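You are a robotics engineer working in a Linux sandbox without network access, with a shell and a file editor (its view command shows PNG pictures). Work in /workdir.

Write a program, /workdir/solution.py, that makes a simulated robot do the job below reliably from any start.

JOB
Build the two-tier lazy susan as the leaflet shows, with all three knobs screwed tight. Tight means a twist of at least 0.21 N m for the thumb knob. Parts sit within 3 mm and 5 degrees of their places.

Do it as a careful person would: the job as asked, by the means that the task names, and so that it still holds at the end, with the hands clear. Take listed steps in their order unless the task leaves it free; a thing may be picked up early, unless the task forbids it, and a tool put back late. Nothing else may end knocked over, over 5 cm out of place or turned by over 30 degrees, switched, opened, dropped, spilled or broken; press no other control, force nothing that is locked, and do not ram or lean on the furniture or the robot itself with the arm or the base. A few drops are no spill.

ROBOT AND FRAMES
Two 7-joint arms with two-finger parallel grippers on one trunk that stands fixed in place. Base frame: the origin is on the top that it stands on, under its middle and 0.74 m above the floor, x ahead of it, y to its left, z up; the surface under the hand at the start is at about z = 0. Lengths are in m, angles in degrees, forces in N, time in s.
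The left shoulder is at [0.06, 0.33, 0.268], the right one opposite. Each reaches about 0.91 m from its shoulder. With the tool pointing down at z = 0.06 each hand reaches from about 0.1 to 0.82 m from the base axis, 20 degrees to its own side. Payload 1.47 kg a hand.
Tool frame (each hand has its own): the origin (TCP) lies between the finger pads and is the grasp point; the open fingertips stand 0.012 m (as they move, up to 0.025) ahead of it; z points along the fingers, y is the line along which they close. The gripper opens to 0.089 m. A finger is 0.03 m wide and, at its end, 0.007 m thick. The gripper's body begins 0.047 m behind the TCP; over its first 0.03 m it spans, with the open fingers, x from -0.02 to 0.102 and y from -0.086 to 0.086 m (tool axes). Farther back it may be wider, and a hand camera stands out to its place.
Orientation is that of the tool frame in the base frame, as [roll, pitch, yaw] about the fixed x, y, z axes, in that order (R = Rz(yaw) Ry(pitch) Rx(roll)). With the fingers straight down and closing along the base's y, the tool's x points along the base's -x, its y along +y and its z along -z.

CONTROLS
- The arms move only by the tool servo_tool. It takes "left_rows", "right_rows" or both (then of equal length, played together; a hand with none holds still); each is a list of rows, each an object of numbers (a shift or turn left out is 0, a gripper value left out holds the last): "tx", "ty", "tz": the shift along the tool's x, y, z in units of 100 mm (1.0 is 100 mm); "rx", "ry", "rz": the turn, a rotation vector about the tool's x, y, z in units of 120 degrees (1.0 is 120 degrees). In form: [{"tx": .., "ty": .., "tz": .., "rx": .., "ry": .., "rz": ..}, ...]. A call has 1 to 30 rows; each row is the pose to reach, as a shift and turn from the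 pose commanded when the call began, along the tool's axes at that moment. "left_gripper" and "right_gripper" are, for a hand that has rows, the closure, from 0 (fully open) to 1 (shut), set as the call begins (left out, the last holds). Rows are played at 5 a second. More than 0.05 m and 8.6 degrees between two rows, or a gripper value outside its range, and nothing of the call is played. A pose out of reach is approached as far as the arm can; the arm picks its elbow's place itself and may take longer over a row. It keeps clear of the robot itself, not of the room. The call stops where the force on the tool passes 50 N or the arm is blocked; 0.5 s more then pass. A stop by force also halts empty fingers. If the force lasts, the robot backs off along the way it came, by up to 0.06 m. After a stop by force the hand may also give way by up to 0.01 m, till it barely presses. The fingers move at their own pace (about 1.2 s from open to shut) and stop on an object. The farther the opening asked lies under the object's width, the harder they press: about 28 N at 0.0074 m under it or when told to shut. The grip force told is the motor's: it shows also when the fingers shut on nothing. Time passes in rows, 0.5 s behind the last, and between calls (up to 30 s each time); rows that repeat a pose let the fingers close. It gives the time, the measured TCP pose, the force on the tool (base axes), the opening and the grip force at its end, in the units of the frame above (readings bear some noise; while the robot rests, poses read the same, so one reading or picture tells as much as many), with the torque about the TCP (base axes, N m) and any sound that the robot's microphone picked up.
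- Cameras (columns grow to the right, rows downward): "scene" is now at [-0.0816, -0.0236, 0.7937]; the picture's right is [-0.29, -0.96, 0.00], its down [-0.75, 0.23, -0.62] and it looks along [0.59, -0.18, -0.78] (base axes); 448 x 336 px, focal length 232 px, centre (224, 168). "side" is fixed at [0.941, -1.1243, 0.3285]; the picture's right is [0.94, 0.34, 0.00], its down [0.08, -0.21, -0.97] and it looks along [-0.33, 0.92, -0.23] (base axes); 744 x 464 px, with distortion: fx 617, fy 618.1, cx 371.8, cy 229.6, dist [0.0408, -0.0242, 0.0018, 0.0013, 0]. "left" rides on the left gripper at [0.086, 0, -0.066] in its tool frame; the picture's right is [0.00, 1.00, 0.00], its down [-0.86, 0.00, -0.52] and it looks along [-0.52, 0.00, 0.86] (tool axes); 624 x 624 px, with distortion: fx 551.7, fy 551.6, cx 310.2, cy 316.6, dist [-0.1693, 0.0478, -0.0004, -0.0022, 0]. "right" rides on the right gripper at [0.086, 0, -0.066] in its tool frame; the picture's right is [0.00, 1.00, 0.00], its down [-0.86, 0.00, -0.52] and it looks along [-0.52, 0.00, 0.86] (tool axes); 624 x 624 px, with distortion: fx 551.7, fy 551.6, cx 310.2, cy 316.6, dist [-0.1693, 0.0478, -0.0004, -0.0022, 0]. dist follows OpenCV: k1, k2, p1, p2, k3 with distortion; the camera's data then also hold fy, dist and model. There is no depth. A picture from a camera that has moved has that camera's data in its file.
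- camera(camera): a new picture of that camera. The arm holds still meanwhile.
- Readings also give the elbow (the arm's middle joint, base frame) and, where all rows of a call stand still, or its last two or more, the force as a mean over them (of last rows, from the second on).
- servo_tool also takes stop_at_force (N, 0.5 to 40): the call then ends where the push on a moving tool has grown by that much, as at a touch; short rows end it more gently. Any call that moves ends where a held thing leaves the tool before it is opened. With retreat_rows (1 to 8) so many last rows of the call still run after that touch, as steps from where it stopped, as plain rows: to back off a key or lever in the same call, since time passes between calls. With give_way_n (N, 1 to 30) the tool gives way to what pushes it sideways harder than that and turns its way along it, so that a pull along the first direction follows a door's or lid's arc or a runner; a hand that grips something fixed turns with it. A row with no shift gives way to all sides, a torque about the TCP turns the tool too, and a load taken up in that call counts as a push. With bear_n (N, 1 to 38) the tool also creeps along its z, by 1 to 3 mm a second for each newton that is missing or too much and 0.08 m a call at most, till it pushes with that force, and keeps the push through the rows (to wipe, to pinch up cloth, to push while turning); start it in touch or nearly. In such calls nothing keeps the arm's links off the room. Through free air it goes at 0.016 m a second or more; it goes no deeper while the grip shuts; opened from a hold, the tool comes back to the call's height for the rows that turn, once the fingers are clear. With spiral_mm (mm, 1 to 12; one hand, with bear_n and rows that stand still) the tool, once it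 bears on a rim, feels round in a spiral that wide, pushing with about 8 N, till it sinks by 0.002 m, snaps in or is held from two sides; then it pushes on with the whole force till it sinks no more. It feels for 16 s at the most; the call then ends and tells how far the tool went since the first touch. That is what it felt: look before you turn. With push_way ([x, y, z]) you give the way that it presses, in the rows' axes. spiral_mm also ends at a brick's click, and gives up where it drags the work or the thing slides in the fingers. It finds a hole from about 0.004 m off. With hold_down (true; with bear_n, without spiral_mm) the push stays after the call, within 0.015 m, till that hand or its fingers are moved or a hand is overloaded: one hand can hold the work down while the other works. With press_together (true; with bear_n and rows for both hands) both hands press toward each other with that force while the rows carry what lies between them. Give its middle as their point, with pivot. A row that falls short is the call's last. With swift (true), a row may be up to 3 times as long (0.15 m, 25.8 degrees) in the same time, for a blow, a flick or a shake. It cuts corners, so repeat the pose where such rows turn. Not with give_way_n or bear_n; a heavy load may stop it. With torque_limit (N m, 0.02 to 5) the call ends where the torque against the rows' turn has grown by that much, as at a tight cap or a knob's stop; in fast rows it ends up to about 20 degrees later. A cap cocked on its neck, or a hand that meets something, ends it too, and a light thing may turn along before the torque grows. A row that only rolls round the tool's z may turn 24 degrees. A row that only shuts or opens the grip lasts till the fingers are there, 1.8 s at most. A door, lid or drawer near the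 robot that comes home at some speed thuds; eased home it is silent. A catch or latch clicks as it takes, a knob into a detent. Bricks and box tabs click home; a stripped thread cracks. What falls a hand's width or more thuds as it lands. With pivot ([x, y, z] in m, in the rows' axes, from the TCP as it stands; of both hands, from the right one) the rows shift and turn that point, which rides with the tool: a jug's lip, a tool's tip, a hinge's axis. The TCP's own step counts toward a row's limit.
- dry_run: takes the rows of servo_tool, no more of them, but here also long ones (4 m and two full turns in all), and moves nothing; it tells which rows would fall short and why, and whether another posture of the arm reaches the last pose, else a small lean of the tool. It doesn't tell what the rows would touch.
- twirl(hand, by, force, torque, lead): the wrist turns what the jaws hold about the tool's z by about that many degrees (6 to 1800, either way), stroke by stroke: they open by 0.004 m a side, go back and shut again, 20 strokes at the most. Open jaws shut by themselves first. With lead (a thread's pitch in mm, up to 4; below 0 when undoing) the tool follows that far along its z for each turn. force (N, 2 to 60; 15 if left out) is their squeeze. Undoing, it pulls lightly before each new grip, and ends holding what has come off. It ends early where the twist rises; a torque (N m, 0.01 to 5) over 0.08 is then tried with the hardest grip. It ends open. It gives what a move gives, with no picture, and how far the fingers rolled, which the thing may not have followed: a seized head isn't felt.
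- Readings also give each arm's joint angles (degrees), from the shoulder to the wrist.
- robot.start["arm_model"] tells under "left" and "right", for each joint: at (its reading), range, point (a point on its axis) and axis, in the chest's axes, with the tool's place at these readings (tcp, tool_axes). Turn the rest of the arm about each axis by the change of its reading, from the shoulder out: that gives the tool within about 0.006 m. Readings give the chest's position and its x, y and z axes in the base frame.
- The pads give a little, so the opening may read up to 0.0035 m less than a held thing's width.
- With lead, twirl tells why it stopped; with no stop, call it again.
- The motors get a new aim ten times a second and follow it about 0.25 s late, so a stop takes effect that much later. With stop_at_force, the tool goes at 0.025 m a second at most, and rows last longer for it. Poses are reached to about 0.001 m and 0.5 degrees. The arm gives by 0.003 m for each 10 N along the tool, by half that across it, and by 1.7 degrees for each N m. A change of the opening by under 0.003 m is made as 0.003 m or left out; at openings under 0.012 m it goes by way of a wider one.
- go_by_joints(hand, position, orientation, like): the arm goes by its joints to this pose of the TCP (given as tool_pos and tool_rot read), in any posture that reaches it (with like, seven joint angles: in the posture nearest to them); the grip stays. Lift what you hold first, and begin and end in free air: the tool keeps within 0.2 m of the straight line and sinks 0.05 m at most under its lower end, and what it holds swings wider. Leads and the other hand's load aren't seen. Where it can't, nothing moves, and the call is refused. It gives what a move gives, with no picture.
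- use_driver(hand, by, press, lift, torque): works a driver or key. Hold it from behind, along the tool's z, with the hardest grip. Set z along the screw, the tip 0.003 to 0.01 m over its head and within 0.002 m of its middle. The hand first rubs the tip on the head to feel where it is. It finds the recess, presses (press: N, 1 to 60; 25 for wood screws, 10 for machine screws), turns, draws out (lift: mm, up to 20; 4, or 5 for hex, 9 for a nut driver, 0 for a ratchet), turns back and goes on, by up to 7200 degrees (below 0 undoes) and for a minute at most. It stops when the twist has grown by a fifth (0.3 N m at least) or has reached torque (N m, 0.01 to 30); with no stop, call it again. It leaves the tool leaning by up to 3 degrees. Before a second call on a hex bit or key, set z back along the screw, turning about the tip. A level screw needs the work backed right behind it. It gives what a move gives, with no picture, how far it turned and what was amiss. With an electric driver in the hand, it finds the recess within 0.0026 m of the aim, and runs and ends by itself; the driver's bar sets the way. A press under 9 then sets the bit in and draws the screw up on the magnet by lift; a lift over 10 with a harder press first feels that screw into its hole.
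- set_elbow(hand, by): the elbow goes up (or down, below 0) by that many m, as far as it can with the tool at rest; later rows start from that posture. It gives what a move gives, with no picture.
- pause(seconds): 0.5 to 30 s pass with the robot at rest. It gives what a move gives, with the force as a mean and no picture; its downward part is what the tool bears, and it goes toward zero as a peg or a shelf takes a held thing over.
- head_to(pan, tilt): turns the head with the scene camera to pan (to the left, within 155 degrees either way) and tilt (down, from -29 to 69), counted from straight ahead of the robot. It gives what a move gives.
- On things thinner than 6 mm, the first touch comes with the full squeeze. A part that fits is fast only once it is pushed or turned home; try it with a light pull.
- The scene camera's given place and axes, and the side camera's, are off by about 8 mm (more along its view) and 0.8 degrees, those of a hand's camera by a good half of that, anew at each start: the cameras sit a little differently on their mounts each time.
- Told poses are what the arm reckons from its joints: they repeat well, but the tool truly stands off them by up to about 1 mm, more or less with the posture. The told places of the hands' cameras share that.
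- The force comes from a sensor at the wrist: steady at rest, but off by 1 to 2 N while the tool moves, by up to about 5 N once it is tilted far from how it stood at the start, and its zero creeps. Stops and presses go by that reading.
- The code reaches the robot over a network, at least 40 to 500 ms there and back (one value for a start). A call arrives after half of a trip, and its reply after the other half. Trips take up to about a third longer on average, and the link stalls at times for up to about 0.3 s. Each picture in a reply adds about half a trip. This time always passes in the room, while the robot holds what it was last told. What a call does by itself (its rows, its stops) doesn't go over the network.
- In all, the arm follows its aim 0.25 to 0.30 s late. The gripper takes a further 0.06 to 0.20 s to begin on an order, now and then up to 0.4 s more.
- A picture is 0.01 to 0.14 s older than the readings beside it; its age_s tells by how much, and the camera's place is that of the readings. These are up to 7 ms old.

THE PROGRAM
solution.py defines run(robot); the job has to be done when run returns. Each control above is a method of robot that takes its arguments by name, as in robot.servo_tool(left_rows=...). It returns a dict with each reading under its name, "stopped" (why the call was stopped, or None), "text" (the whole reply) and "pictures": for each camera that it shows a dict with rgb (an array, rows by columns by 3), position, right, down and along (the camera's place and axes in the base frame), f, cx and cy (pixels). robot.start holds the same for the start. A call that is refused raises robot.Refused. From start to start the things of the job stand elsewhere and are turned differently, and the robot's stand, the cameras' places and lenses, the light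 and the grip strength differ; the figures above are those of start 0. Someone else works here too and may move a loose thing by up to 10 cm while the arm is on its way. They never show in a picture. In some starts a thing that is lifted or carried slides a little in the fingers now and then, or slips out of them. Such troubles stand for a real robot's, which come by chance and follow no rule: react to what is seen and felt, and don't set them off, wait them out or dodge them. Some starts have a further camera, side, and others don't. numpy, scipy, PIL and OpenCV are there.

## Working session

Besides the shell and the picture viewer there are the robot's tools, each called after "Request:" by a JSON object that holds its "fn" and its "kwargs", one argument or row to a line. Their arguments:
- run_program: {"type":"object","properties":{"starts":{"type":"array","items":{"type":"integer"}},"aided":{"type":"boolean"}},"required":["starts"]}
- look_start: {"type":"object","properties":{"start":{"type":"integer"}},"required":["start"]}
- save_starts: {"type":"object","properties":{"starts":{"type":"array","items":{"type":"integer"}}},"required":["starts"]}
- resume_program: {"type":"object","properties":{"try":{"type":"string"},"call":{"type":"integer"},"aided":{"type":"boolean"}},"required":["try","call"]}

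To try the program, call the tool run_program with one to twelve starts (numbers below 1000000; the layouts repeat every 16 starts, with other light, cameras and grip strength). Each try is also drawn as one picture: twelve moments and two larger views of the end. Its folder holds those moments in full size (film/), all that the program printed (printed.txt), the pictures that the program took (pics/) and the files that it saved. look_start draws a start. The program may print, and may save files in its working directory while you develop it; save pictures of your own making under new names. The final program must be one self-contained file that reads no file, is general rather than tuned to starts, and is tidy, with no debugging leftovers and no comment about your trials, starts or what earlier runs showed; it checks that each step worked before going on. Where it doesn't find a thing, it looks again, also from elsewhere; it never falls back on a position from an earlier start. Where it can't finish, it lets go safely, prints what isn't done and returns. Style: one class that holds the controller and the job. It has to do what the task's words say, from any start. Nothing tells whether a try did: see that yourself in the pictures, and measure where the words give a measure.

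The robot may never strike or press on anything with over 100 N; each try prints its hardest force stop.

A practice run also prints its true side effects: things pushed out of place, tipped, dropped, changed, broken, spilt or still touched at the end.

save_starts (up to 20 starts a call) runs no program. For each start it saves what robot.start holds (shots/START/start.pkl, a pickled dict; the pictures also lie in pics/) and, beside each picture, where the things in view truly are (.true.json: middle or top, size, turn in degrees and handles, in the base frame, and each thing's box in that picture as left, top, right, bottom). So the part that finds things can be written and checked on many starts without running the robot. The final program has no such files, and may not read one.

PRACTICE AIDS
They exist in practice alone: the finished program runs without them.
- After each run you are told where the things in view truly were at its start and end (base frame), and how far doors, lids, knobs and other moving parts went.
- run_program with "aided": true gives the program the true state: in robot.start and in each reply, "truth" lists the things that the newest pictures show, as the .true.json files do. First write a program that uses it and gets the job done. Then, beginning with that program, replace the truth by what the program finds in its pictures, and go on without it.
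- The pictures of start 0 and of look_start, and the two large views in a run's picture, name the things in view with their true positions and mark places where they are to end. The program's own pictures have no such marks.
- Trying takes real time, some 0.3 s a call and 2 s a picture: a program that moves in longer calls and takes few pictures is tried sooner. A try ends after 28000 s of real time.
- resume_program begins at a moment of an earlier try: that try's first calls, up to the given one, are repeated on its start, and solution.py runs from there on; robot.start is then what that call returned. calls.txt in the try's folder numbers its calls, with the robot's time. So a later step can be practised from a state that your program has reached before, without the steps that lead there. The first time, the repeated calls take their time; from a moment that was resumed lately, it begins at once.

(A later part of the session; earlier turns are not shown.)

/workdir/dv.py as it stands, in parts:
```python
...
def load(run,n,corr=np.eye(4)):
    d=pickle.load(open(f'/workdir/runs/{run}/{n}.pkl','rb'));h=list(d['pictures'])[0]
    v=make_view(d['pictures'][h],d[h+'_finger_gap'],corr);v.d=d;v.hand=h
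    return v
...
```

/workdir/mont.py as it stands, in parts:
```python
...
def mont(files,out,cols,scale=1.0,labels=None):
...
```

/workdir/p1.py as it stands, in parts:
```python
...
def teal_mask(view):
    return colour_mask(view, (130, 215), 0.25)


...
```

```bash
cd /workdir && ls && cat p1.py
```

```text
cal0.pkl
dv.py
e1.py
e2.py
e3.py
e4.py
e5.py
e6.py
e7.py
g1.py
g2.py
g3.py
lib.py
mont.py
p1.py
pics
runs
shots
solution.py
start0
t1.py
tr.py
v
vis.py
"""Builds the two-tier lazy susan: ball ring, lower tier, three posts, upper tier, three knobs.

Parts are found by fitting their edges to the hand cameras' pictures. Poses are 4 x 4
matrices in the base frame; a part's own frame has its origin at the middle of its foot.
"""
from collections import namedtuple
from itertools import product
from types import SimpleNamespace

import cv2
import numpy as np
from numpy.linalg import inv, norm
from scipy.optimize import least_squares
from scipy.spatial.transform import Rotation

MM = 0.001
DEG = np.pi / 180


# ---------------------------------------------------------------- poses

def shift(x=0.0, y=0.0, z=0.0):
    pose = np.eye(4)
    pose[:3, 3] = x, y, z
    return pose


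def frame(position, rotation):
    pose = shift(*position)
    pose[:3, :3] = rotation.as_matrix()
    return pose


def turn(axis, degrees):
    return frame((0, 0, 0), Rotation.from_euler(axis, degrees, degrees=True))


def twist(vector):
    """The pose, or stack of poses, for a shift followed by a rotation vector."""
    vector = np.asarray(vector, float)
    pose = np.tile(np.eye(4), vector.shape[:-1] + (1, 1))
    pose[..., :3, :3] = Rotation.from_rotvec(vector[..., 3:]).as_matrix()
    pose[..., :3, 3] = vector[..., :3]
    return pose


def apply(pose, points):
    return np.asarray(points) @ np.swapaxes(pose[..., :3, :3], -1, -2) + pose[..., None, :3, 3]


def wrap(degrees, period=360):
    return (degrees + period / 2) % period - period / 2


def yaw_of(pose):
    return np.degrees(np.arctan2(pose[1, 0], pose[0, 0]))


def tilt_of(pose):
    return np.degrees(np.arccos(np.clip(pose[2, 2], -1, 1)))


def levelled(pose):
    return shift(*pose[:3, 3]) @ turn("z", yaw_of(pose))


def apart(a, b):
    """Horizontal distance between two poses."""
    return norm(a[:2, 3] - b[:2, 3])


def angle_between(a, b):
    return np.degrees(np.arccos(np.clip((np.trace(a[:3, :3].T @ b[:3, :3]) - 1) / 2, -1, 1)))


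def span(half, step):
    count = round(half / step)
    return np.arange(-count, count + 1) * step


def grid(*axes):
    return np.stack(np.meshgrid(*axes, indexing="ij"), -1).reshape(-1, len(axes)).astype(float)


# ---------------------------------------------------------------- shapes

Solid = namedtuple("Solid", "radius bore z0 z1 sides x y yaw")


def solid(radius, z0, z1, bore=0, sides=0):
    """An upright cylinder, or a prism whose radius is half its width over the flats (mm)."""
    return Solid(radius * MM, bore * MM, z0 * MM, z1 * MM, sides, 0.0, 0.0, 0.0)


STATIONS = [turn("z", angle) @ shift(0.066) for angle in (0, 120, 240)]


def at_stations(shape):
    return [shape._replace(x=s[0, 3], y=s[1, 3], yaw=yaw_of(s) * DEG) for s in STATIONS]


SOCKET = solid(9.3, 4, 22, bore=7.2, sides=4)
STUD = solid(3, 100, 113.5)
MODELS = {
    "base": [solid(75, 0, 12), solid(38, 12, 16)],
    "ring": [solid(55, 0, 10, bore=38.8)],
    "lower tier": [solid(95, 0, 24, bore=92), solid(94, 0, 4), solid(12, 4, 14, bore=5.2),
                   *at_stations(SOCKET)],
    "post": [solid(6, 0, 99.5, sides=4), STUD],
    "upper tier": [solid(95, 0, 16, bore=92), solid(94, 0, 4), *at_stations(solid(4, 3.9, 4))],
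    "knob": [solid(8, 0, 18), solid(13.4, 18, 29.6)],
}
SEAT_HEIGHT = {"ring": 0.012, "lower tier": 0.022, "post": 0.026, "upper tier": 0.126, "knob": 0.130}
LEAFLET_LEAN = turn("y", -29)
LEAFLET_DRAWINGS = [(-0.152, 0.063), (-0.051, 0.057), (0.05, 0.076), (0.151, 0.07), (0.05, 0.204), (0.151, 0.178)]

CAMERA_MOUNT = shift(0.0863, 0, -0.067) @ turn("xyz", (-31.14, 0, 90))


def fingertip(gap):
    """How far the fingertips stand ahead of the TCP at this opening."""
    return np.sqrt(0.055 ** 2 - (gap / 2 - 0.009) ** 2) - 0.030


def finger_boxes(gap):
    """Boxes (low corner, high corner) round the fingers, in the tool frame."""
    tip, inner = fingertip(gap), gap / 2
    boxes = [((-0.015, inner, tip - 0.021), (0.015, inner + 0.007, tip)),
             ((-0.015, inner, tip - 0.045), (0.015, inner + 0.013, tip - 0.021)),
             ((-0.018, inner + 0.002, tip - 0.072), (0.018, inner + 0.03, tip - 0.045))]
    return np.sort([np.multiply(box, (1, side, 1)) for box in boxes for side in (1, -1)], axis=1)


def corners(shape, spacing):
    """Points round the lower and the upper end of a solid."""
    count = shape.sides or max(12, int(2 * np.pi * shape.radius / spacing))
    angles = shape.yaw + (np.arange(count) + 0.5) * 2 * np.pi / count
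    radius = shape.radius / (np.cos(np.pi / count) if shape.sides else 1)
    ring = np.c_[shape.x + radius * np.cos(angles), shape.y + radius * np.sin(angles)]
    return np.array([np.c_[ring, np.full(count, z)] for z in (shape.z0, shape.z1)])


def inside(model, points, margin=0.15 * MM):
    hit = np.zeros(points.shape[:-1], bool)
    for shape in model:
        level = (points[..., 2] > shape.z0 + margin) & (points[..., 2] < shape.z1 - margin)
        x, y = points[level, 0] - shape.x, points[level, 1] - shape.y
        r = np.hypot(x, y)
        if shape.sides:
            r *= np.cos(wrap(np.arctan2(y, x) - shape.yaw, 2 * np.pi / shape.sides))
        hit[level] |= (r < shape.radius - margin) & (r > shape.bore + margin if shape.bore else True)
    return hit


def wall_edges(shape, radius, eye, spacing):
    """Yields points and tangents along the edges of a solid's outer or inner wall."""
    centre = np.array([shape.x, shape.y, 0])
    if shape.sides:
        half = radius * np.tan(np.pi / shape.sides)
        count = max(2, int(2 * half / spacing))
        faces = shape.yaw + np.arange(shape.sides) * 2 * np.pi / shape.sides
        angles = np.repeat(faces, count)
        along = np.tile(np.linspace(-0.7, 0.7, count) * half, shape.sides)
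        uprights, distance = faces + np.pi / shape.sides, np.hypot(radius, half)
    else:
        count = int(np.clip(2 * np.pi * radius / spacing, 10, 120))
        angles, along = np.arange(count) * 2 * np.pi / count, np.zeros(count)
        dx, dy, _ = eye - centre
        spread = np.arccos(radius / max(radius, np.hypot(dx, dy)))
        uprights = np.arctan2(dy, dx) + np.array([-spread, spread] if radius == shape.radius else [])
        distance = radius
    outward = np.c_[np.cos(angles), np.sin(angles), 0 * angles]
    tangents = np.c_[-np.sin(angles), np.cos(angles), 0 * angles]
    for z in (shape.z0, shape.z1):
        yield centre + radius * outward + along[:, None] * tangents + (0, 0, z), tangents
    count = min(int((shape.z1 - shape.z0) / spacing / 1.5), 24)
    heights = np.linspace(shape.z0, shape.z1, count + 2)[1:-1]
    for angle in uprights:
        yield (centre + grid(distance * np.cos(angle), distance * np.sin(angle), heights),
               np.tile((0, 0, 1.0), (count, 1)))


def outline(model, eye, spacing):
    """Points and tangents of the edges that can be seen from eye, in the model's frame."""
    edges = [edge for shape in model for radius in (shape.radius, shape.bore) if radius
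             for edge in wall_edges(shape, radius, eye, spacing)]
    points, tangents = (np.vstack(column) for column in zip(*edges))
    rays = (eye - points) / norm(eye - points, axis=1, keepdims=True)
    steps = np.r_[0.6:6:0.7, 6:40:2] * MM
    seen = ~inside(model, points[:, None] + rays[:, None] * steps[:, None]).any(1)
    return points[seen], tangents[seen]


# ---------------------------------------------------------------- pictures

def make_view(picture, gap, correction):
    """A hand camera's picture with its lens, its pose and the tool's pose."""
    axes = np.c_[picture["right"], picture["down"], picture["along"]]
    told = frame(picture["position"], Rotation.from_matrix(axes))
    rgb = np.ascontiguousarray(picture["rgb"], np.uint8)
    view = SimpleNamespace(
        rgb=rgb, tone=cv2.GaussianBlur(np.sqrt(rgb.astype(np.float32) + 8), (0, 0), 0.8),
        focal=np.array([picture["f"], picture.get("fy", picture["f"])]),
        centre=np.array([picture["cx"], picture["cy"]]),
        distortion=np.asarray(picture.get("dist", np.zeros(5)), float),
        told=told, tool=told @ inv(CAMERA_MOUNT), gap=gap, edges=None, dark=None)
    correct_view(view, correction)
    return view


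def correct_view(view, correction):
    """Sets the camera's true pose and masks the fingers out."""
    view.pose = view.told @ correction
    view.hidden = np.ones(view.rgb.shape[:2], np.uint8)
    view.hidden[4:-4, 4:-4] = 0
    for low, high in finger_boxes(view.gap):
        paint(view.hidden, view, apply(view.tool, grid(*zip(low, high))), border=4)


def pixels(view, points):
    """Pixels of points given in the camera's own frame."""
    depth = np.maximum(points[..., 2], 0.01)
    x, y = points[..., 0] / depth, points[..., 1] / depth
    k1, k2, p1, p2, k3 = view.distortion
    r2 = np.minimum(x * x + y * y, 1.5)
    radial = 1 + r2 * (k1 + r2 * (k2 + r2 * k3))
    u = x * radial + 2 * p1 * x * y + p2 * (r2 + 2 * x * x)
    v = y * radial + 2 * p2 * x * y + p1 * (r2 + 2 * y * y)
    return np.stack([u, v], -1) * view.focal + view.centre


def project(view, points):
    return pixels(view, apply(inv(view.pose), points))


def on_plane(view, uv, z):
    """The points at height z that these pixels show."""
    lens = np.vstack([np.c_[np.diag(view.focal), view.centre], (0, 0, 1)])
    xy = cv2.undistortPoints(np.array(uv, float).reshape(-1, 1, 2), lens, view.distortion)[:, 0]
    rays = np.c_[xy, np.ones(len(xy))] @ view.pose[:3, :3].T
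    return view.pose[:3, 3] + rays * (z - view.pose[2, 3]) / np.minimum(rays[:, 2:], -0.01)


def nearest(view, uv):
    """Row and column indices of pixels; those outside the picture fall on its hidden border."""
    rows, columns = view.hidden.shape
    return (np.clip(uv[..., 1] + 0.5, 0, rows - 1).astype(int),
            np.clip(uv[..., 0] + 0.5, 0, columns - 1).astype(int))


def paint(mask, view, points, border=0):
    hull = cv2.convexHull(np.clip(project(view, points), -2000, 3000).round().astype(np.int32))
    cv2.fillConvexPoly(mask, hull, 1)
    if border:
        cv2.polylines(mask, [hull], True, 1, 2 * border)


def silhouette(view, kind, pose, border=0):
    mask = np.zeros_like(view.hidden)
    for shape in MODELS[kind]:
        paint(mask, view, apply(pose, np.vstack(corners(shape, 4 * MM))), border)
    return mask


def without(view, things):
    """A copy of the view in which these (kind, pose) things are masked out."""
    masks = [silhouette(view, kind, pose, border=3) for kind, pose in things]
    return SimpleNamespace(**{**vars(view), "hidden": np.max([view.hidden, *masks], axis=0)})


def colour_mask(view, hues, saturation):
    hsv = cv2.cvtColor(cv2.blur(view.rgb, (5, 5)), cv2.COLOR_RGB2HSV)
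    return cv2.inRange(hsv, (hues[0] // 2, int(255 * saturation), 20), (hues[1] // 2, 255, 255)) > 0


def teal_mask(view):
    return colour_mask(view, (130, 215), 0.25)


def dark_mask(view):
    """Patches that are blacker than their surroundings."""
    if view.dark is None:
        rgb = cv2.blur(view.rgb, (3, 3)).astype(np.float32)
        light = 2 * rgb.max(2) - rgb.min(2)
        size = int(0.045 * view.focal[0] / max(view.pose[2, 3] - 0.1, 0.15))
        view.dark = light < 0.55 * cv2.morphologyEx(light, cv2.MORPH_CLOSE, np.ones((size, size), np.uint8))
        view.dark &= light < 130
    return view.dark & (view.hidden == 0)


def edge_maps(view):
    """For eight directions, how clearly an edge crosses near each pixel (0 to 255)."""
    if view.edges is None:
        dx, dy = (cv2.Sobel(view.tone, cv2.CV_32F, *order, scale=1 / 8) for order in ((1, 0), (0, 1)))
        xx, xy, yy = (dx * dx).sum(2), (dx * dy).sum(2), (dy * dy).sum(2)
        faint = max(0.08, 2.5 * float(np.sqrt(np.median(xx + yy))))
        ways = [(float(np.cos(a)), float(np.sin(a))) for a in np.arange(8) * np.pi / 8]
        slopes = [np.sqrt(np.abs(xx * c * c + xy * 2 * c * s + yy * s * s)) for c, s in ways]
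        maps = []
        for k in range(8):
            clear = np.maximum(slopes[k] - 1.5 * slopes[k - 4], 0) ** 2
            near = cv2.dilate(255 * clear / (clear + faint ** 2), np.ones((3, 3), np.uint8))
            maps.append(cv2.GaussianBlur(near, (0, 0), 1).astype(np.uint8))
        view.edges = np.array(maps)
    return view.edges


# ---------------------------------------------------------------- fitting shapes to pictures

def model_edges(view, model, to_camera):
    """Edge points of a model that face the camera, with their pixels and normals."""
    eye = inv(to_camera)[:3, 3]
    points, tangents = outline(model, eye, 5 * norm(eye) / view.focal[0])
    uv = pixels(view, apply(to_camera, points))
    along = pixels(view, apply(to_camera, points + 0.1 * MM * tangents)) - uv
    return points, uv, along[:, ::-1] * (-1, 1) / (norm(along, axis=1, keepdims=True) + 1e-12)


def edge_scores(views, model, poses):
    """For a stack of similar poses, the share of the model's edges that the pictures bear out."""
    found, seen = np.zeros(len(poses)), np.zeros(len(poses))
    for view in views:
        to_camera = inv(view.pose) @ poses
        middle = to_camera[len(poses) // 2]
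        if norm(middle[:2, 3]) > 0.75 * middle[2, 3] + model[0].radius:
            continue
        points, _, normals = model_edges(view, model, middle)
        if len(points):
            some = slice(None, None, 1 + len(points) // 150)
            ways = np.round(np.arctan2(normals[some, 1], normals[some, 0]) * 8 / np.pi).astype(int) % 8
            at = nearest(view, pixels(view, apply(to_camera, points[some])))
            shown = view.hidden[at] == 0
            found += (edge_maps(view)[(ways, *at)] * shown).mean(1) / 255
            seen += shown.mean(1)
    return found / (seen + 0.3)


def search(views, model, pose, axes, about=None):
    """The best of a grid of shifts and turns of pose, taken in the frame about."""
    about = pose if about is None else about
    poses = about @ twist(grid(*axes)) @ inv(about) @ pose
    return poses[edge_scores(views, model, poses).argmax()]


def find_edges(view, uv, normals, reach):
    """Offset along each normal to the likeliest edge, and that edge's weight (0 to 1)."""
    offsets = span(2 * reach + 1.5, 0.5)
    at = (uv[:, None] + normals[:, None] * offsets[:, None]).astype(np.float32)
    profile = cv2.remap(view.tone, at, None, cv2.INTER_LINEAR, borderMode=cv2.BORDER_REPLICATE)
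    slope = norm(profile[:, 2:] - profile[:, :-2], axis=2)
    before, middle, after = slope[:, :-2], slope[:, 1:-1], slope[:, 2:]
    offsets = offsets[2:-2]
    weight = middle ** 2 / (middle ** 2 + 0.2 ** 2)
    merit = ((middle >= before) & (middle > after)) * weight * np.exp(-0.5 * (offsets / reach) ** 2)
    best = np.arange(len(uv)), merit.argmax(1)
    bend = np.minimum(before[best] - 2 * middle[best] + after[best], -1e-6)
    fine = np.clip(0.25 * (before[best] - after[best]) / bend, -0.25, 0.25)
    return offsets[best[1]] + fine, weight[best] * (merit[best] > 0)


def fit(views, model, pose, freedom, about=None, reach=4):
    """Refines a pose on the pictures' edges; returns it with the share of edges that match.

    freedom is the doubt in the pose along (mm) and round (degrees) the axes of the frame about.
    """
    about = pose if about is None else about
    scale = np.multiply(freedom, [MM] * 3 + [DEG] * 3)
    x, quality = np.zeros(6), 0.0
    for width in np.maximum(reach * 0.7 ** np.arange(7), 1.3):
        trials = about @ twist((x + 1e-3 * np.eye(7, 6, -1)) * scale) @ inv(about) @ pose
        matches = []
        for view in views:
            to_camera = inv(view.pose) @ trials
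            points, uv, normals = model_edges(view, model, to_camera[0])
            shown = view.hidden[nearest(view, uv)] == 0
            if shown.sum() > 5:
                points, uv, normals = points[shown], uv[shown], normals[shown]
                slopes = 1e3 * ((pixels(view, apply(to_camera[1:], points)) - uv) * normals).sum(2).T
                matches.append((slopes, *find_edges(view, uv, normals, width)))
        if not matches:
            return pose, 0.0
        slopes, offsets, weights = (np.concatenate(column) for column in zip(*matches))
        step = np.zeros(6)
        for _ in range(4):
            trust = weights / (1 + ((slopes @ step - offsets) / (0.4 * width)) ** 2) / (1 + width) ** 2
            step = np.linalg.solve(slopes.T * trust @ slopes + np.eye(6), slopes.T * trust @ offsets - x)
        x += step
        quality = float(np.mean(weights * np.exp(-0.5 * (slopes @ step - offsets) ** 2)))
    return about @ twist(x * scale) @ inv(about) @ pose, quality


def sweep(views, model, starts, region, step, count):
    """The best separate places for a model within region (x, y, half depth, half width)."""
    x, y, depth, width = region
    tile = twist(grid(span(12 * step, step), span(12 * step, step), 0, 0, 0, 0))
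    peaks = []
    for start, (dx, dy) in product(starts, grid(span(depth, 25 * step), span(width, 25 * step))):
        poses = tile @ shift(x + dx, y + dy) @ start
        scores = edge_scores(views, model, poses)
        peaks.append((scores.max(), poses[scores.argmax()]))
    return distinct(peaks)[:count]


def distinct(rated):
    """The poses of (rating, pose) pairs, best first, without repeats of the same place."""
    kept = []
    for _, pose in sorted(rated, key=lambda pair: -pair[0]):
        if all(apart(pose, other) > 0.018 for other in kept):
            kept.append(pose)
    return kept


def fit_disc(views, kind, pose, play=0.008):
    """Pose and match of the base, the ring or a tier that lies within play of pose."""
    model = MODELS[kind]
    plain = [shape for shape in model if not (shape.x or shape.y)]
    near = span(play, 1.5 * MM)
    pose = search(views, plain, pose, (near, near, span(play, 3 * MM), 0, 0, 0))
    pose, quality = fit(views, plain, pose, (4, 4, 4, 3, 3, 0))
    if plain == model:
        return pose, quality
    turned = [pose @ turn("z", angle) for angle in range(0, 120, 10)]
    fine = twist(grid(0, 0, 0, 0, 0, span(5 * DEG, DEG)))
    scores = np.array([edge_scores(views, model[-3:], start @ fine) for start in turned])
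    row, column = np.unravel_index(scores.argmax(), scores.shape)
    pose, quality = fit(views, model, turned[row] @ fine[column], (2, 2, 2, 2, 2, 2), reach=2)
    return pose, min(quality, scores.max())


def find_disc(views, kind, region):
    """The base, the ring or a tier within region, as a list of one pose or none."""
    plain = [shape for shape in MODELS[kind] if not (shape.x or shape.y)]
    fits = [fit_disc(views, kind, pose) for pose in sweep(views, plain, [shift(z=0.005)], region, 4 * MM, 4)]
    return distinct([(quality, pose) for pose, quality in fits if quality > 0.33])[:1]


def fit_post(views, pose):
    """Pose and match of a post that stands within a few millimetres of pose."""
    near = span(3 * MM, MM)
    fits = []
    for angle in range(0, 90, 15):
        start = search(views, MODELS["post"], pose @ turn("z", angle), (near, near, 2 * near, 0, 0, 0))
        fits.append(fit(views, MODELS["post"], start, (2, 2, 3, 1, 1, 10), reach=3))
    return max(fits, key=lambda pair: pair[1])


def find_posts(views, region):
    starts = [shift(z=0.007) @ turn("z", angle) for angle in (0, 30, 60)]
    fits = [fit_post(views, pose) for pose in sweep(views, MODELS["post"], starts, region, 2.5 * MM, 6)]
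    return distinct([(quality, pose) for pose, quality in fits if quality > 0.42])


def knob_overlap(views, pose):
    """How well a knob at pose covers a black patch in the pictures (0 to 1)."""
    shares = []
    for view in views:
        shape = silhouette(view, "knob", pose)
        x, y, width, height = cv2.boundingRect(shape)
        window = np.s_[max(y - height // 4, 0):y + height * 5 // 4, max(x - width // 4, 0):x + width * 5 // 4]
        shown, dark = shape[window] > view.hidden[window], dark_mask(view)[window]
        if shown.sum() > 0.9 * shape[window].sum():
            shares.append((shown & dark).sum() / (shown | dark).sum())
    return sum(shares) / max(len(shares), 2)


def find_knobs(views, region):
    """Knobs within region, whether they stand, lie or are upside down."""
    middle = shift(z=0.018)
    spots = []
    for view in views:
        _, _, stats, centres = cv2.connectedComponentsWithStats(dark_mask(view).astype(np.uint8))
        for (*_, width, height, area), centre in zip(stats[1:], centres[1:]):
            if area > max(400, 0.45 * max(width, height) ** 2):
                levels = [shift(*on_plane(view, centre, z)[0]) for z in np.r_[8:50:5, 138:160:5] * MM]
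                spots += [(knob_overlap(views, spot @ inv(middle)), spot) for spot in levels]
    leans = [np.eye(4), turn("y", 180)] + [turn("yz", (80, angle)) for angle in range(0, 360, 45)]
    rated = []
    for spot in distinct([pair for pair in spots if pair[0] > 0.45]):
        if np.all(np.abs(spot[:2, 3] - region[:2]) < region[2:]):
            for k, lean in enumerate(leans):
                freedom = (4, 4, 4, 0, 0, 0) if k < 2 else (4, 4, 4, 20, 12, 0)
                pose, _ = fit(views, MODELS["knob"], spot @ lean @ inv(middle), freedom, spot @ lean, reach=7)
                rated.append((knob_overlap(views, pose), pose))
    return distinct([pair for pair in rated if pair[0] > 0.72])


def find_leaflet(views):
    """Pose of the middle of the leaflet's foot, from the teal drawings on it."""
    drawn = np.array([(0, y + dy, z + dz) for y, z in LEAFLET_DRAWINGS
                      for dy, dz in grid((-0.02, 0.02), (-0.02, 0.02))])
    blank = np.vstack([grid(0, span(0.2, 0.05), (0.003, 0.138)), grid(0, span(0.2, 0.1), (0.04, 0.1)),
                       grid(0, (-0.25, 0.25), (0.05, 0.08, 0.19)), grid(0, (-0.15, -0.05), 0.19)])
    places = grid(np.arange(0.15, 0.55, 0.01), span(0.4, 0.01), 0, 0, 0, span(24 * DEG, 4 * DEG))
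    poses = twist(places)
    scores = np.zeros(len(poses))
    for view in views:
        teal = teal_mask(view) & (view.hidden == 0)
        for points, sign in ((drawn, 1), (blank, -1)):
            scores += sign * teal[nearest(view, project(view, apply(poses @ LEAFLET_LEAN, points)))].sum(1)
    return poses[scores.argmax()] if scores.max() > 10 else None
```

```bash
cd /workdir && cat dv.py t1.py lib.py tr.py mont.py && ls runs
```

```text
from p1 import *
import pickle,time
from mont import mont
np.set_printoptions(precision=2,suppress=True,linewidth=200)
def load(run,n,corr=np.eye(4)):
    d=pickle.load(open(f'/workdir/runs/{run}/{n}.pkl','rb'));h=list(d['pictures'])[0]
    v=make_view(d['pictures'][h],d[h+'_finger_gap'],corr);v.d=d;v.hand=h
    return v
def draw(v,items,scale=1,crop=None):
    im=v.rgb.copy()
    cs,_=cv2.findContours(1-v.hidden,cv2.RETR_LIST,cv2.CHAIN_APPROX_NONE);cv2.drawContours(im,cs,-1,(0,90,255),1)
    im=cv2.resize(im,None,fx=scale,fy=scale,interpolation=cv2.INTER_CUBIC)
    al=[]
    for m,T in items:
        _,uv,_=model_edges(v,MODELS[m] if isinstance(m,str) else m,inv(v.pose)@T);uv=uv[v.hidden[nearest(v,uv)]==0]; al.append(uv)
        for p in (uv+0.5)*scale-0.5: cv2.circle(im,(int(round(p[0])),int(round(p[1]))),1,(255,0,0),-1)
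    if crop and len(np.vstack(al)):
        a=np.vstack(al);c=((a.min(0)+a.max(0))/2*scale)
        im=cv2.getRectSubPix(im,(crop,crop),(float(int(c[0]))+.5,float(int(c[1]))+.5))
    return im
NAMES={'base':'lazy susan base','ring':'ball ring','post':'square post','knob':'thumb knob'}
def S(T): return '(%.1f %.1f %.1f y%.1f t%.1f)'%(*(T[:3,3]*1e3),yaw_of(T),tilt_of(T))
from dv import *
import p1,tr
for s in (1,7,8,10):
    run=f'010_start{s}'
    print('==',s,' '.join('%s%s'%(t['name'].split()[-1][0],t['centre'][:2]) for t in tr.truth(s) if t['name'] in('square post','thumb knob','lazy susan leaflet')))
    print('leaf',S(find_leaflet([load(run,'leaf')])@shift(-.098)))
    for h,sg in(('l',1),('r',-1)):
        V=[load(run,f's{h}{i}') for i in range(3)];reg=(0.55,0.29*sg,0.27,0.45)
        for k in ('base','ring','lower tier','upper tier'):
            t=time.time();plain=[x for x in MODELS[k] if not(x.x or x.y)]
            f=sorted([fit_disc(V,k,p) for p in sweep(V,plain,[shift(z=.005)],reg,.004,4)],key=lambda a:-a[1])
            print(h,k,S(f[0][0]),[round(float(q),2) for _,q in f[:2]],end=' | ')
        print('%.1fs'%(time.time()-t));t=time.time()
        starts = [shift(z=0.007) @ turn("z", angle) for angle in (0, 30, 60)]
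        f=[fit_post(V,p) for p in sweep(V,MODELS['post'],starts,reg,.0025,6)]
        print('  posts',*[(S(p) if q>.35 else '')+'%.2f'%q for p,q in f],'%.1fs'%(time.time()-t));t=time.time()
        print('  knobs',*[S(p)+'%.2f'%knob_overlap(V,p) for p in find_knobs(V,reg)],'%.1fs'%(time.time()-t))
import numpy as np, cv2, pickle
from scipy.spatial.transform import Rotation as Rot
def print(*a):
    open('log.txt','a').write(' '.join(map(str,a))+'\n')
def down(yaw,tilt=0.0):
    return Rot.from_euler('xyz',[180,0,yaw],degrees=True).as_matrix()@Rot.from_euler('y',tilt,degrees=True).as_matrix()
class Ctl:
    def __init__(s,robot):
        s.robot=robot; s.r=robot.start
    def pose(s,h):
        return np.array(s.r[h+'_tool_pos']),Rot.from_euler('xyz',s.r[h+'_tool_rot'],degrees=True).as_matrix()
    def rows(s,h,p,R=None,step=0.04,astep=8,hold=0):
        p0,R0=s.pose(h)
        if R is None:R=R0
        d=R0.T@(np.array(p)-p0); w=Rot.from_matrix(R0.T@R).as_rotvec(degrees=True)
        n=int(max(1,np.ceil(np.linalg.norm(d)/step),np.ceil(np.linalg.norm(w)/astep)))
        rows=[dict(zip(('tx','ty','tz','rx','ry','rz'),map(float,np.r_[d*10*k/n,w/120*k/n]))) for k in range(1,n+1)]
        return rows+[rows[-1]]*hold
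    def move(s,h,p,R=None,grip=None,step=0.04,hold=0,astep=8,**kw):
        for _ in range(4):
            rows=s.rows(h,p,R,step,astep,hold=hold)
            if grip is not None: kw[h+'_gripper']=grip
            s.r=s.robot.servo_tool(**{h+'_rows':rows[:30]},**kw)
            if len(rows)<=30 or s.r['stopped']:break
        s.show(h,'move')
        return s.r
    def rel(s,h,rows,grip=None,tag='rel',**kw):
        if grip is not None: kw[h+'_gripper']=grip
        s.r=s.robot.servo_tool(**{h+'_rows':rows},**kw); s.show(h,tag); return s.r
    def show(s,h,tag=''):
        r=s.r
        print(tag,h[0],'%.1f %.1f %.1f'%tuple(np.array(r[h+'_tool_pos'])*1e3),r[h+'_tool_rot'][2],'F',*r[h+'_wrist_force'],'Tz',r[h+'_wrist_torque'][2],'gap',r[h+'_finger_gap'],(r['stopped'] or '')[11:17],{k:v for k,v in r.items() if not k.startswith(('left','right','chest','head','stopped')) and k not in('stopped','text','time','truth','pictures','arm_model')} or '')
    def snap(s,h,name=None):
        r=s.robot.camera(camera=h)
        if name: pickle.dump({**s.r,**r},open(name+'.pkl','wb'))
        s.truth=r.get('truth')
        return r['pictures'][h]
    def look(s,h,target,dist,yaw,tilt=0,name=None):
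        R=down(yaw,tilt)
        cam=np.array(target)-dist*R@np.array([-0.517,0,0.856])
        s.move(h,cam-R@np.array([0.086,0,-0.066]),R,hold=1)
        return s.snap(h,name)
    def home(s,h,p,yaw):
        sg=1 if h=='right' else -1
        az=np.degrees(np.arctan2(p[1]+0.33*sg,p[0]-0.06))
        s.r=s.robot.go_by_joints(hand=h,position=list(p),orientation=[180,0,yaw],like=[sg*az,0,0,95,0,80,sg*(az-yaw)]); s.show(h,'home'); s.j(h)
    def j(s,h): print('    joints',s.r[h+'_joint angles'],s.r[h+'_elbow'])
    def grip(s,h,gap): s.rel(h,[{}],grip=float(np.clip(1-gap/0.0888,0,1)))
    def go(s,h,p,R=None,**kw):
        s.move(h,p,R,hold=1,**kw)
    def touch(s,h,d,f=4,step=0.001):
        n=int(min(30,np.ceil(d/step)))
        s.rel(h,[{'tz':d*10*k/n} for k in range(1,n+1)],stop_at_force=f,tag='touch')
    def up(s,h,d,step=0.02):
        n=int(np.ceil(d/step)); s.rel(h,[{'tz':-d*10*k/n} for k in range(1,n+1)],tag='move')
    def tr(s,name,cam=None,near=None):
        if cam: s.snap(cam); T=s.truth
        else: T=s.r['truth']
        o=[t for t in T if t['name']==name]
        if near is not None: o=[min(o,key=lambda t:np.linalg.norm(np.array(t['centre'][:2])-near[:2]))]
        print('  T',name,*[(*t['centre'][:2],t['yaw'],t['tilt'],t['foot_top_z'],*[(k,v) for k,v in t.items() if k not in('name','centre','yaw','tilt','foot_top_z','size','box')]) for t in o]); return o[0]
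import json,glob,pickle,sys
def truth(s):
    out=[]
    for f in glob.glob(f'/workdir/shots/{s}/pics/*.true.json'):
        for t in json.load(open(f))['things']:
            if not any(o['name']==t['name'] and o.get('centre',o.get('top'))==t.get('centre',t.get('top')) for o in out): out.append(t)
    return sorted(out,key=lambda t:t['name'])
if __name__=='__main__':
  for s in map(int,sys.argv[1:]):
    d=pickle.load(open(f'shots/{s}/start.pkl','rb'))
    print('---',s,d['left_tool_pos'],d['right_tool_pos'],d['chest position'],d['head pan, tilt'],list(d['pictures']))
    for t in truth(s): print('  ',t['name'],t.get('centre',t.get('top')),t.get('size'),t.get('yaw'),t.get('foot_top_z'), t.get('tilt') or '')
import sys
from PIL import Image, ImageDraw
def mont(files,out,cols,scale=1.0,labels=None):
    ims=[Image.open(f).convert('RGB') if isinstance(f,str) else Image.fromarray(f) for f in files]
    ims=[i.resize((int(i.width*scale),int(i.height*scale)),Image.LANCZOS) for i in ims]
    w=max(i.width for i in ims);h=max(i.height for i in ims)
    M=Image.new('RGB',(w*cols,h*((len(ims)+cols-1)//cols)))
    d=ImageDraw.Draw(M)
    for k,i in enumerate(ims):
        M.paste(i,((k%cols)*w,(k//cols)*h))
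        t=labels[k] if labels else (files[k][-32:] if isinstance(files[k],str) else str(k))
        d.text(((k%cols)*w+2,(k//cols)*h+2),t,fill=(255,0,0))
    M.save(out)
if __name__=='__main__':
    mont(sys.argv[4:],sys.argv[1],int(sys.argv[2]),float(sys.argv[3]))
002_start1
003_start0
004_start0
005_start0
006_start3
007_start2
008_start2
009_start2
010_start1
010_start10
010_start7
010_start8
```

```bash
cd /workdir && python3 -c "
from dv import *
ims=[]
for s in (1,7,8,10):
    v=load(f'010_start{s}','leaf')
    ims.append(v.rgb)
for s in (1,7,8,10):
    v=load(f'010_start{s}','leaf')
    ims.append(np.dstack([teal_mask(v)*255]*3).astype(np.uint8))
mont(ims,'v/a.png',4,0.6)
"
```

```text
(no output)
```

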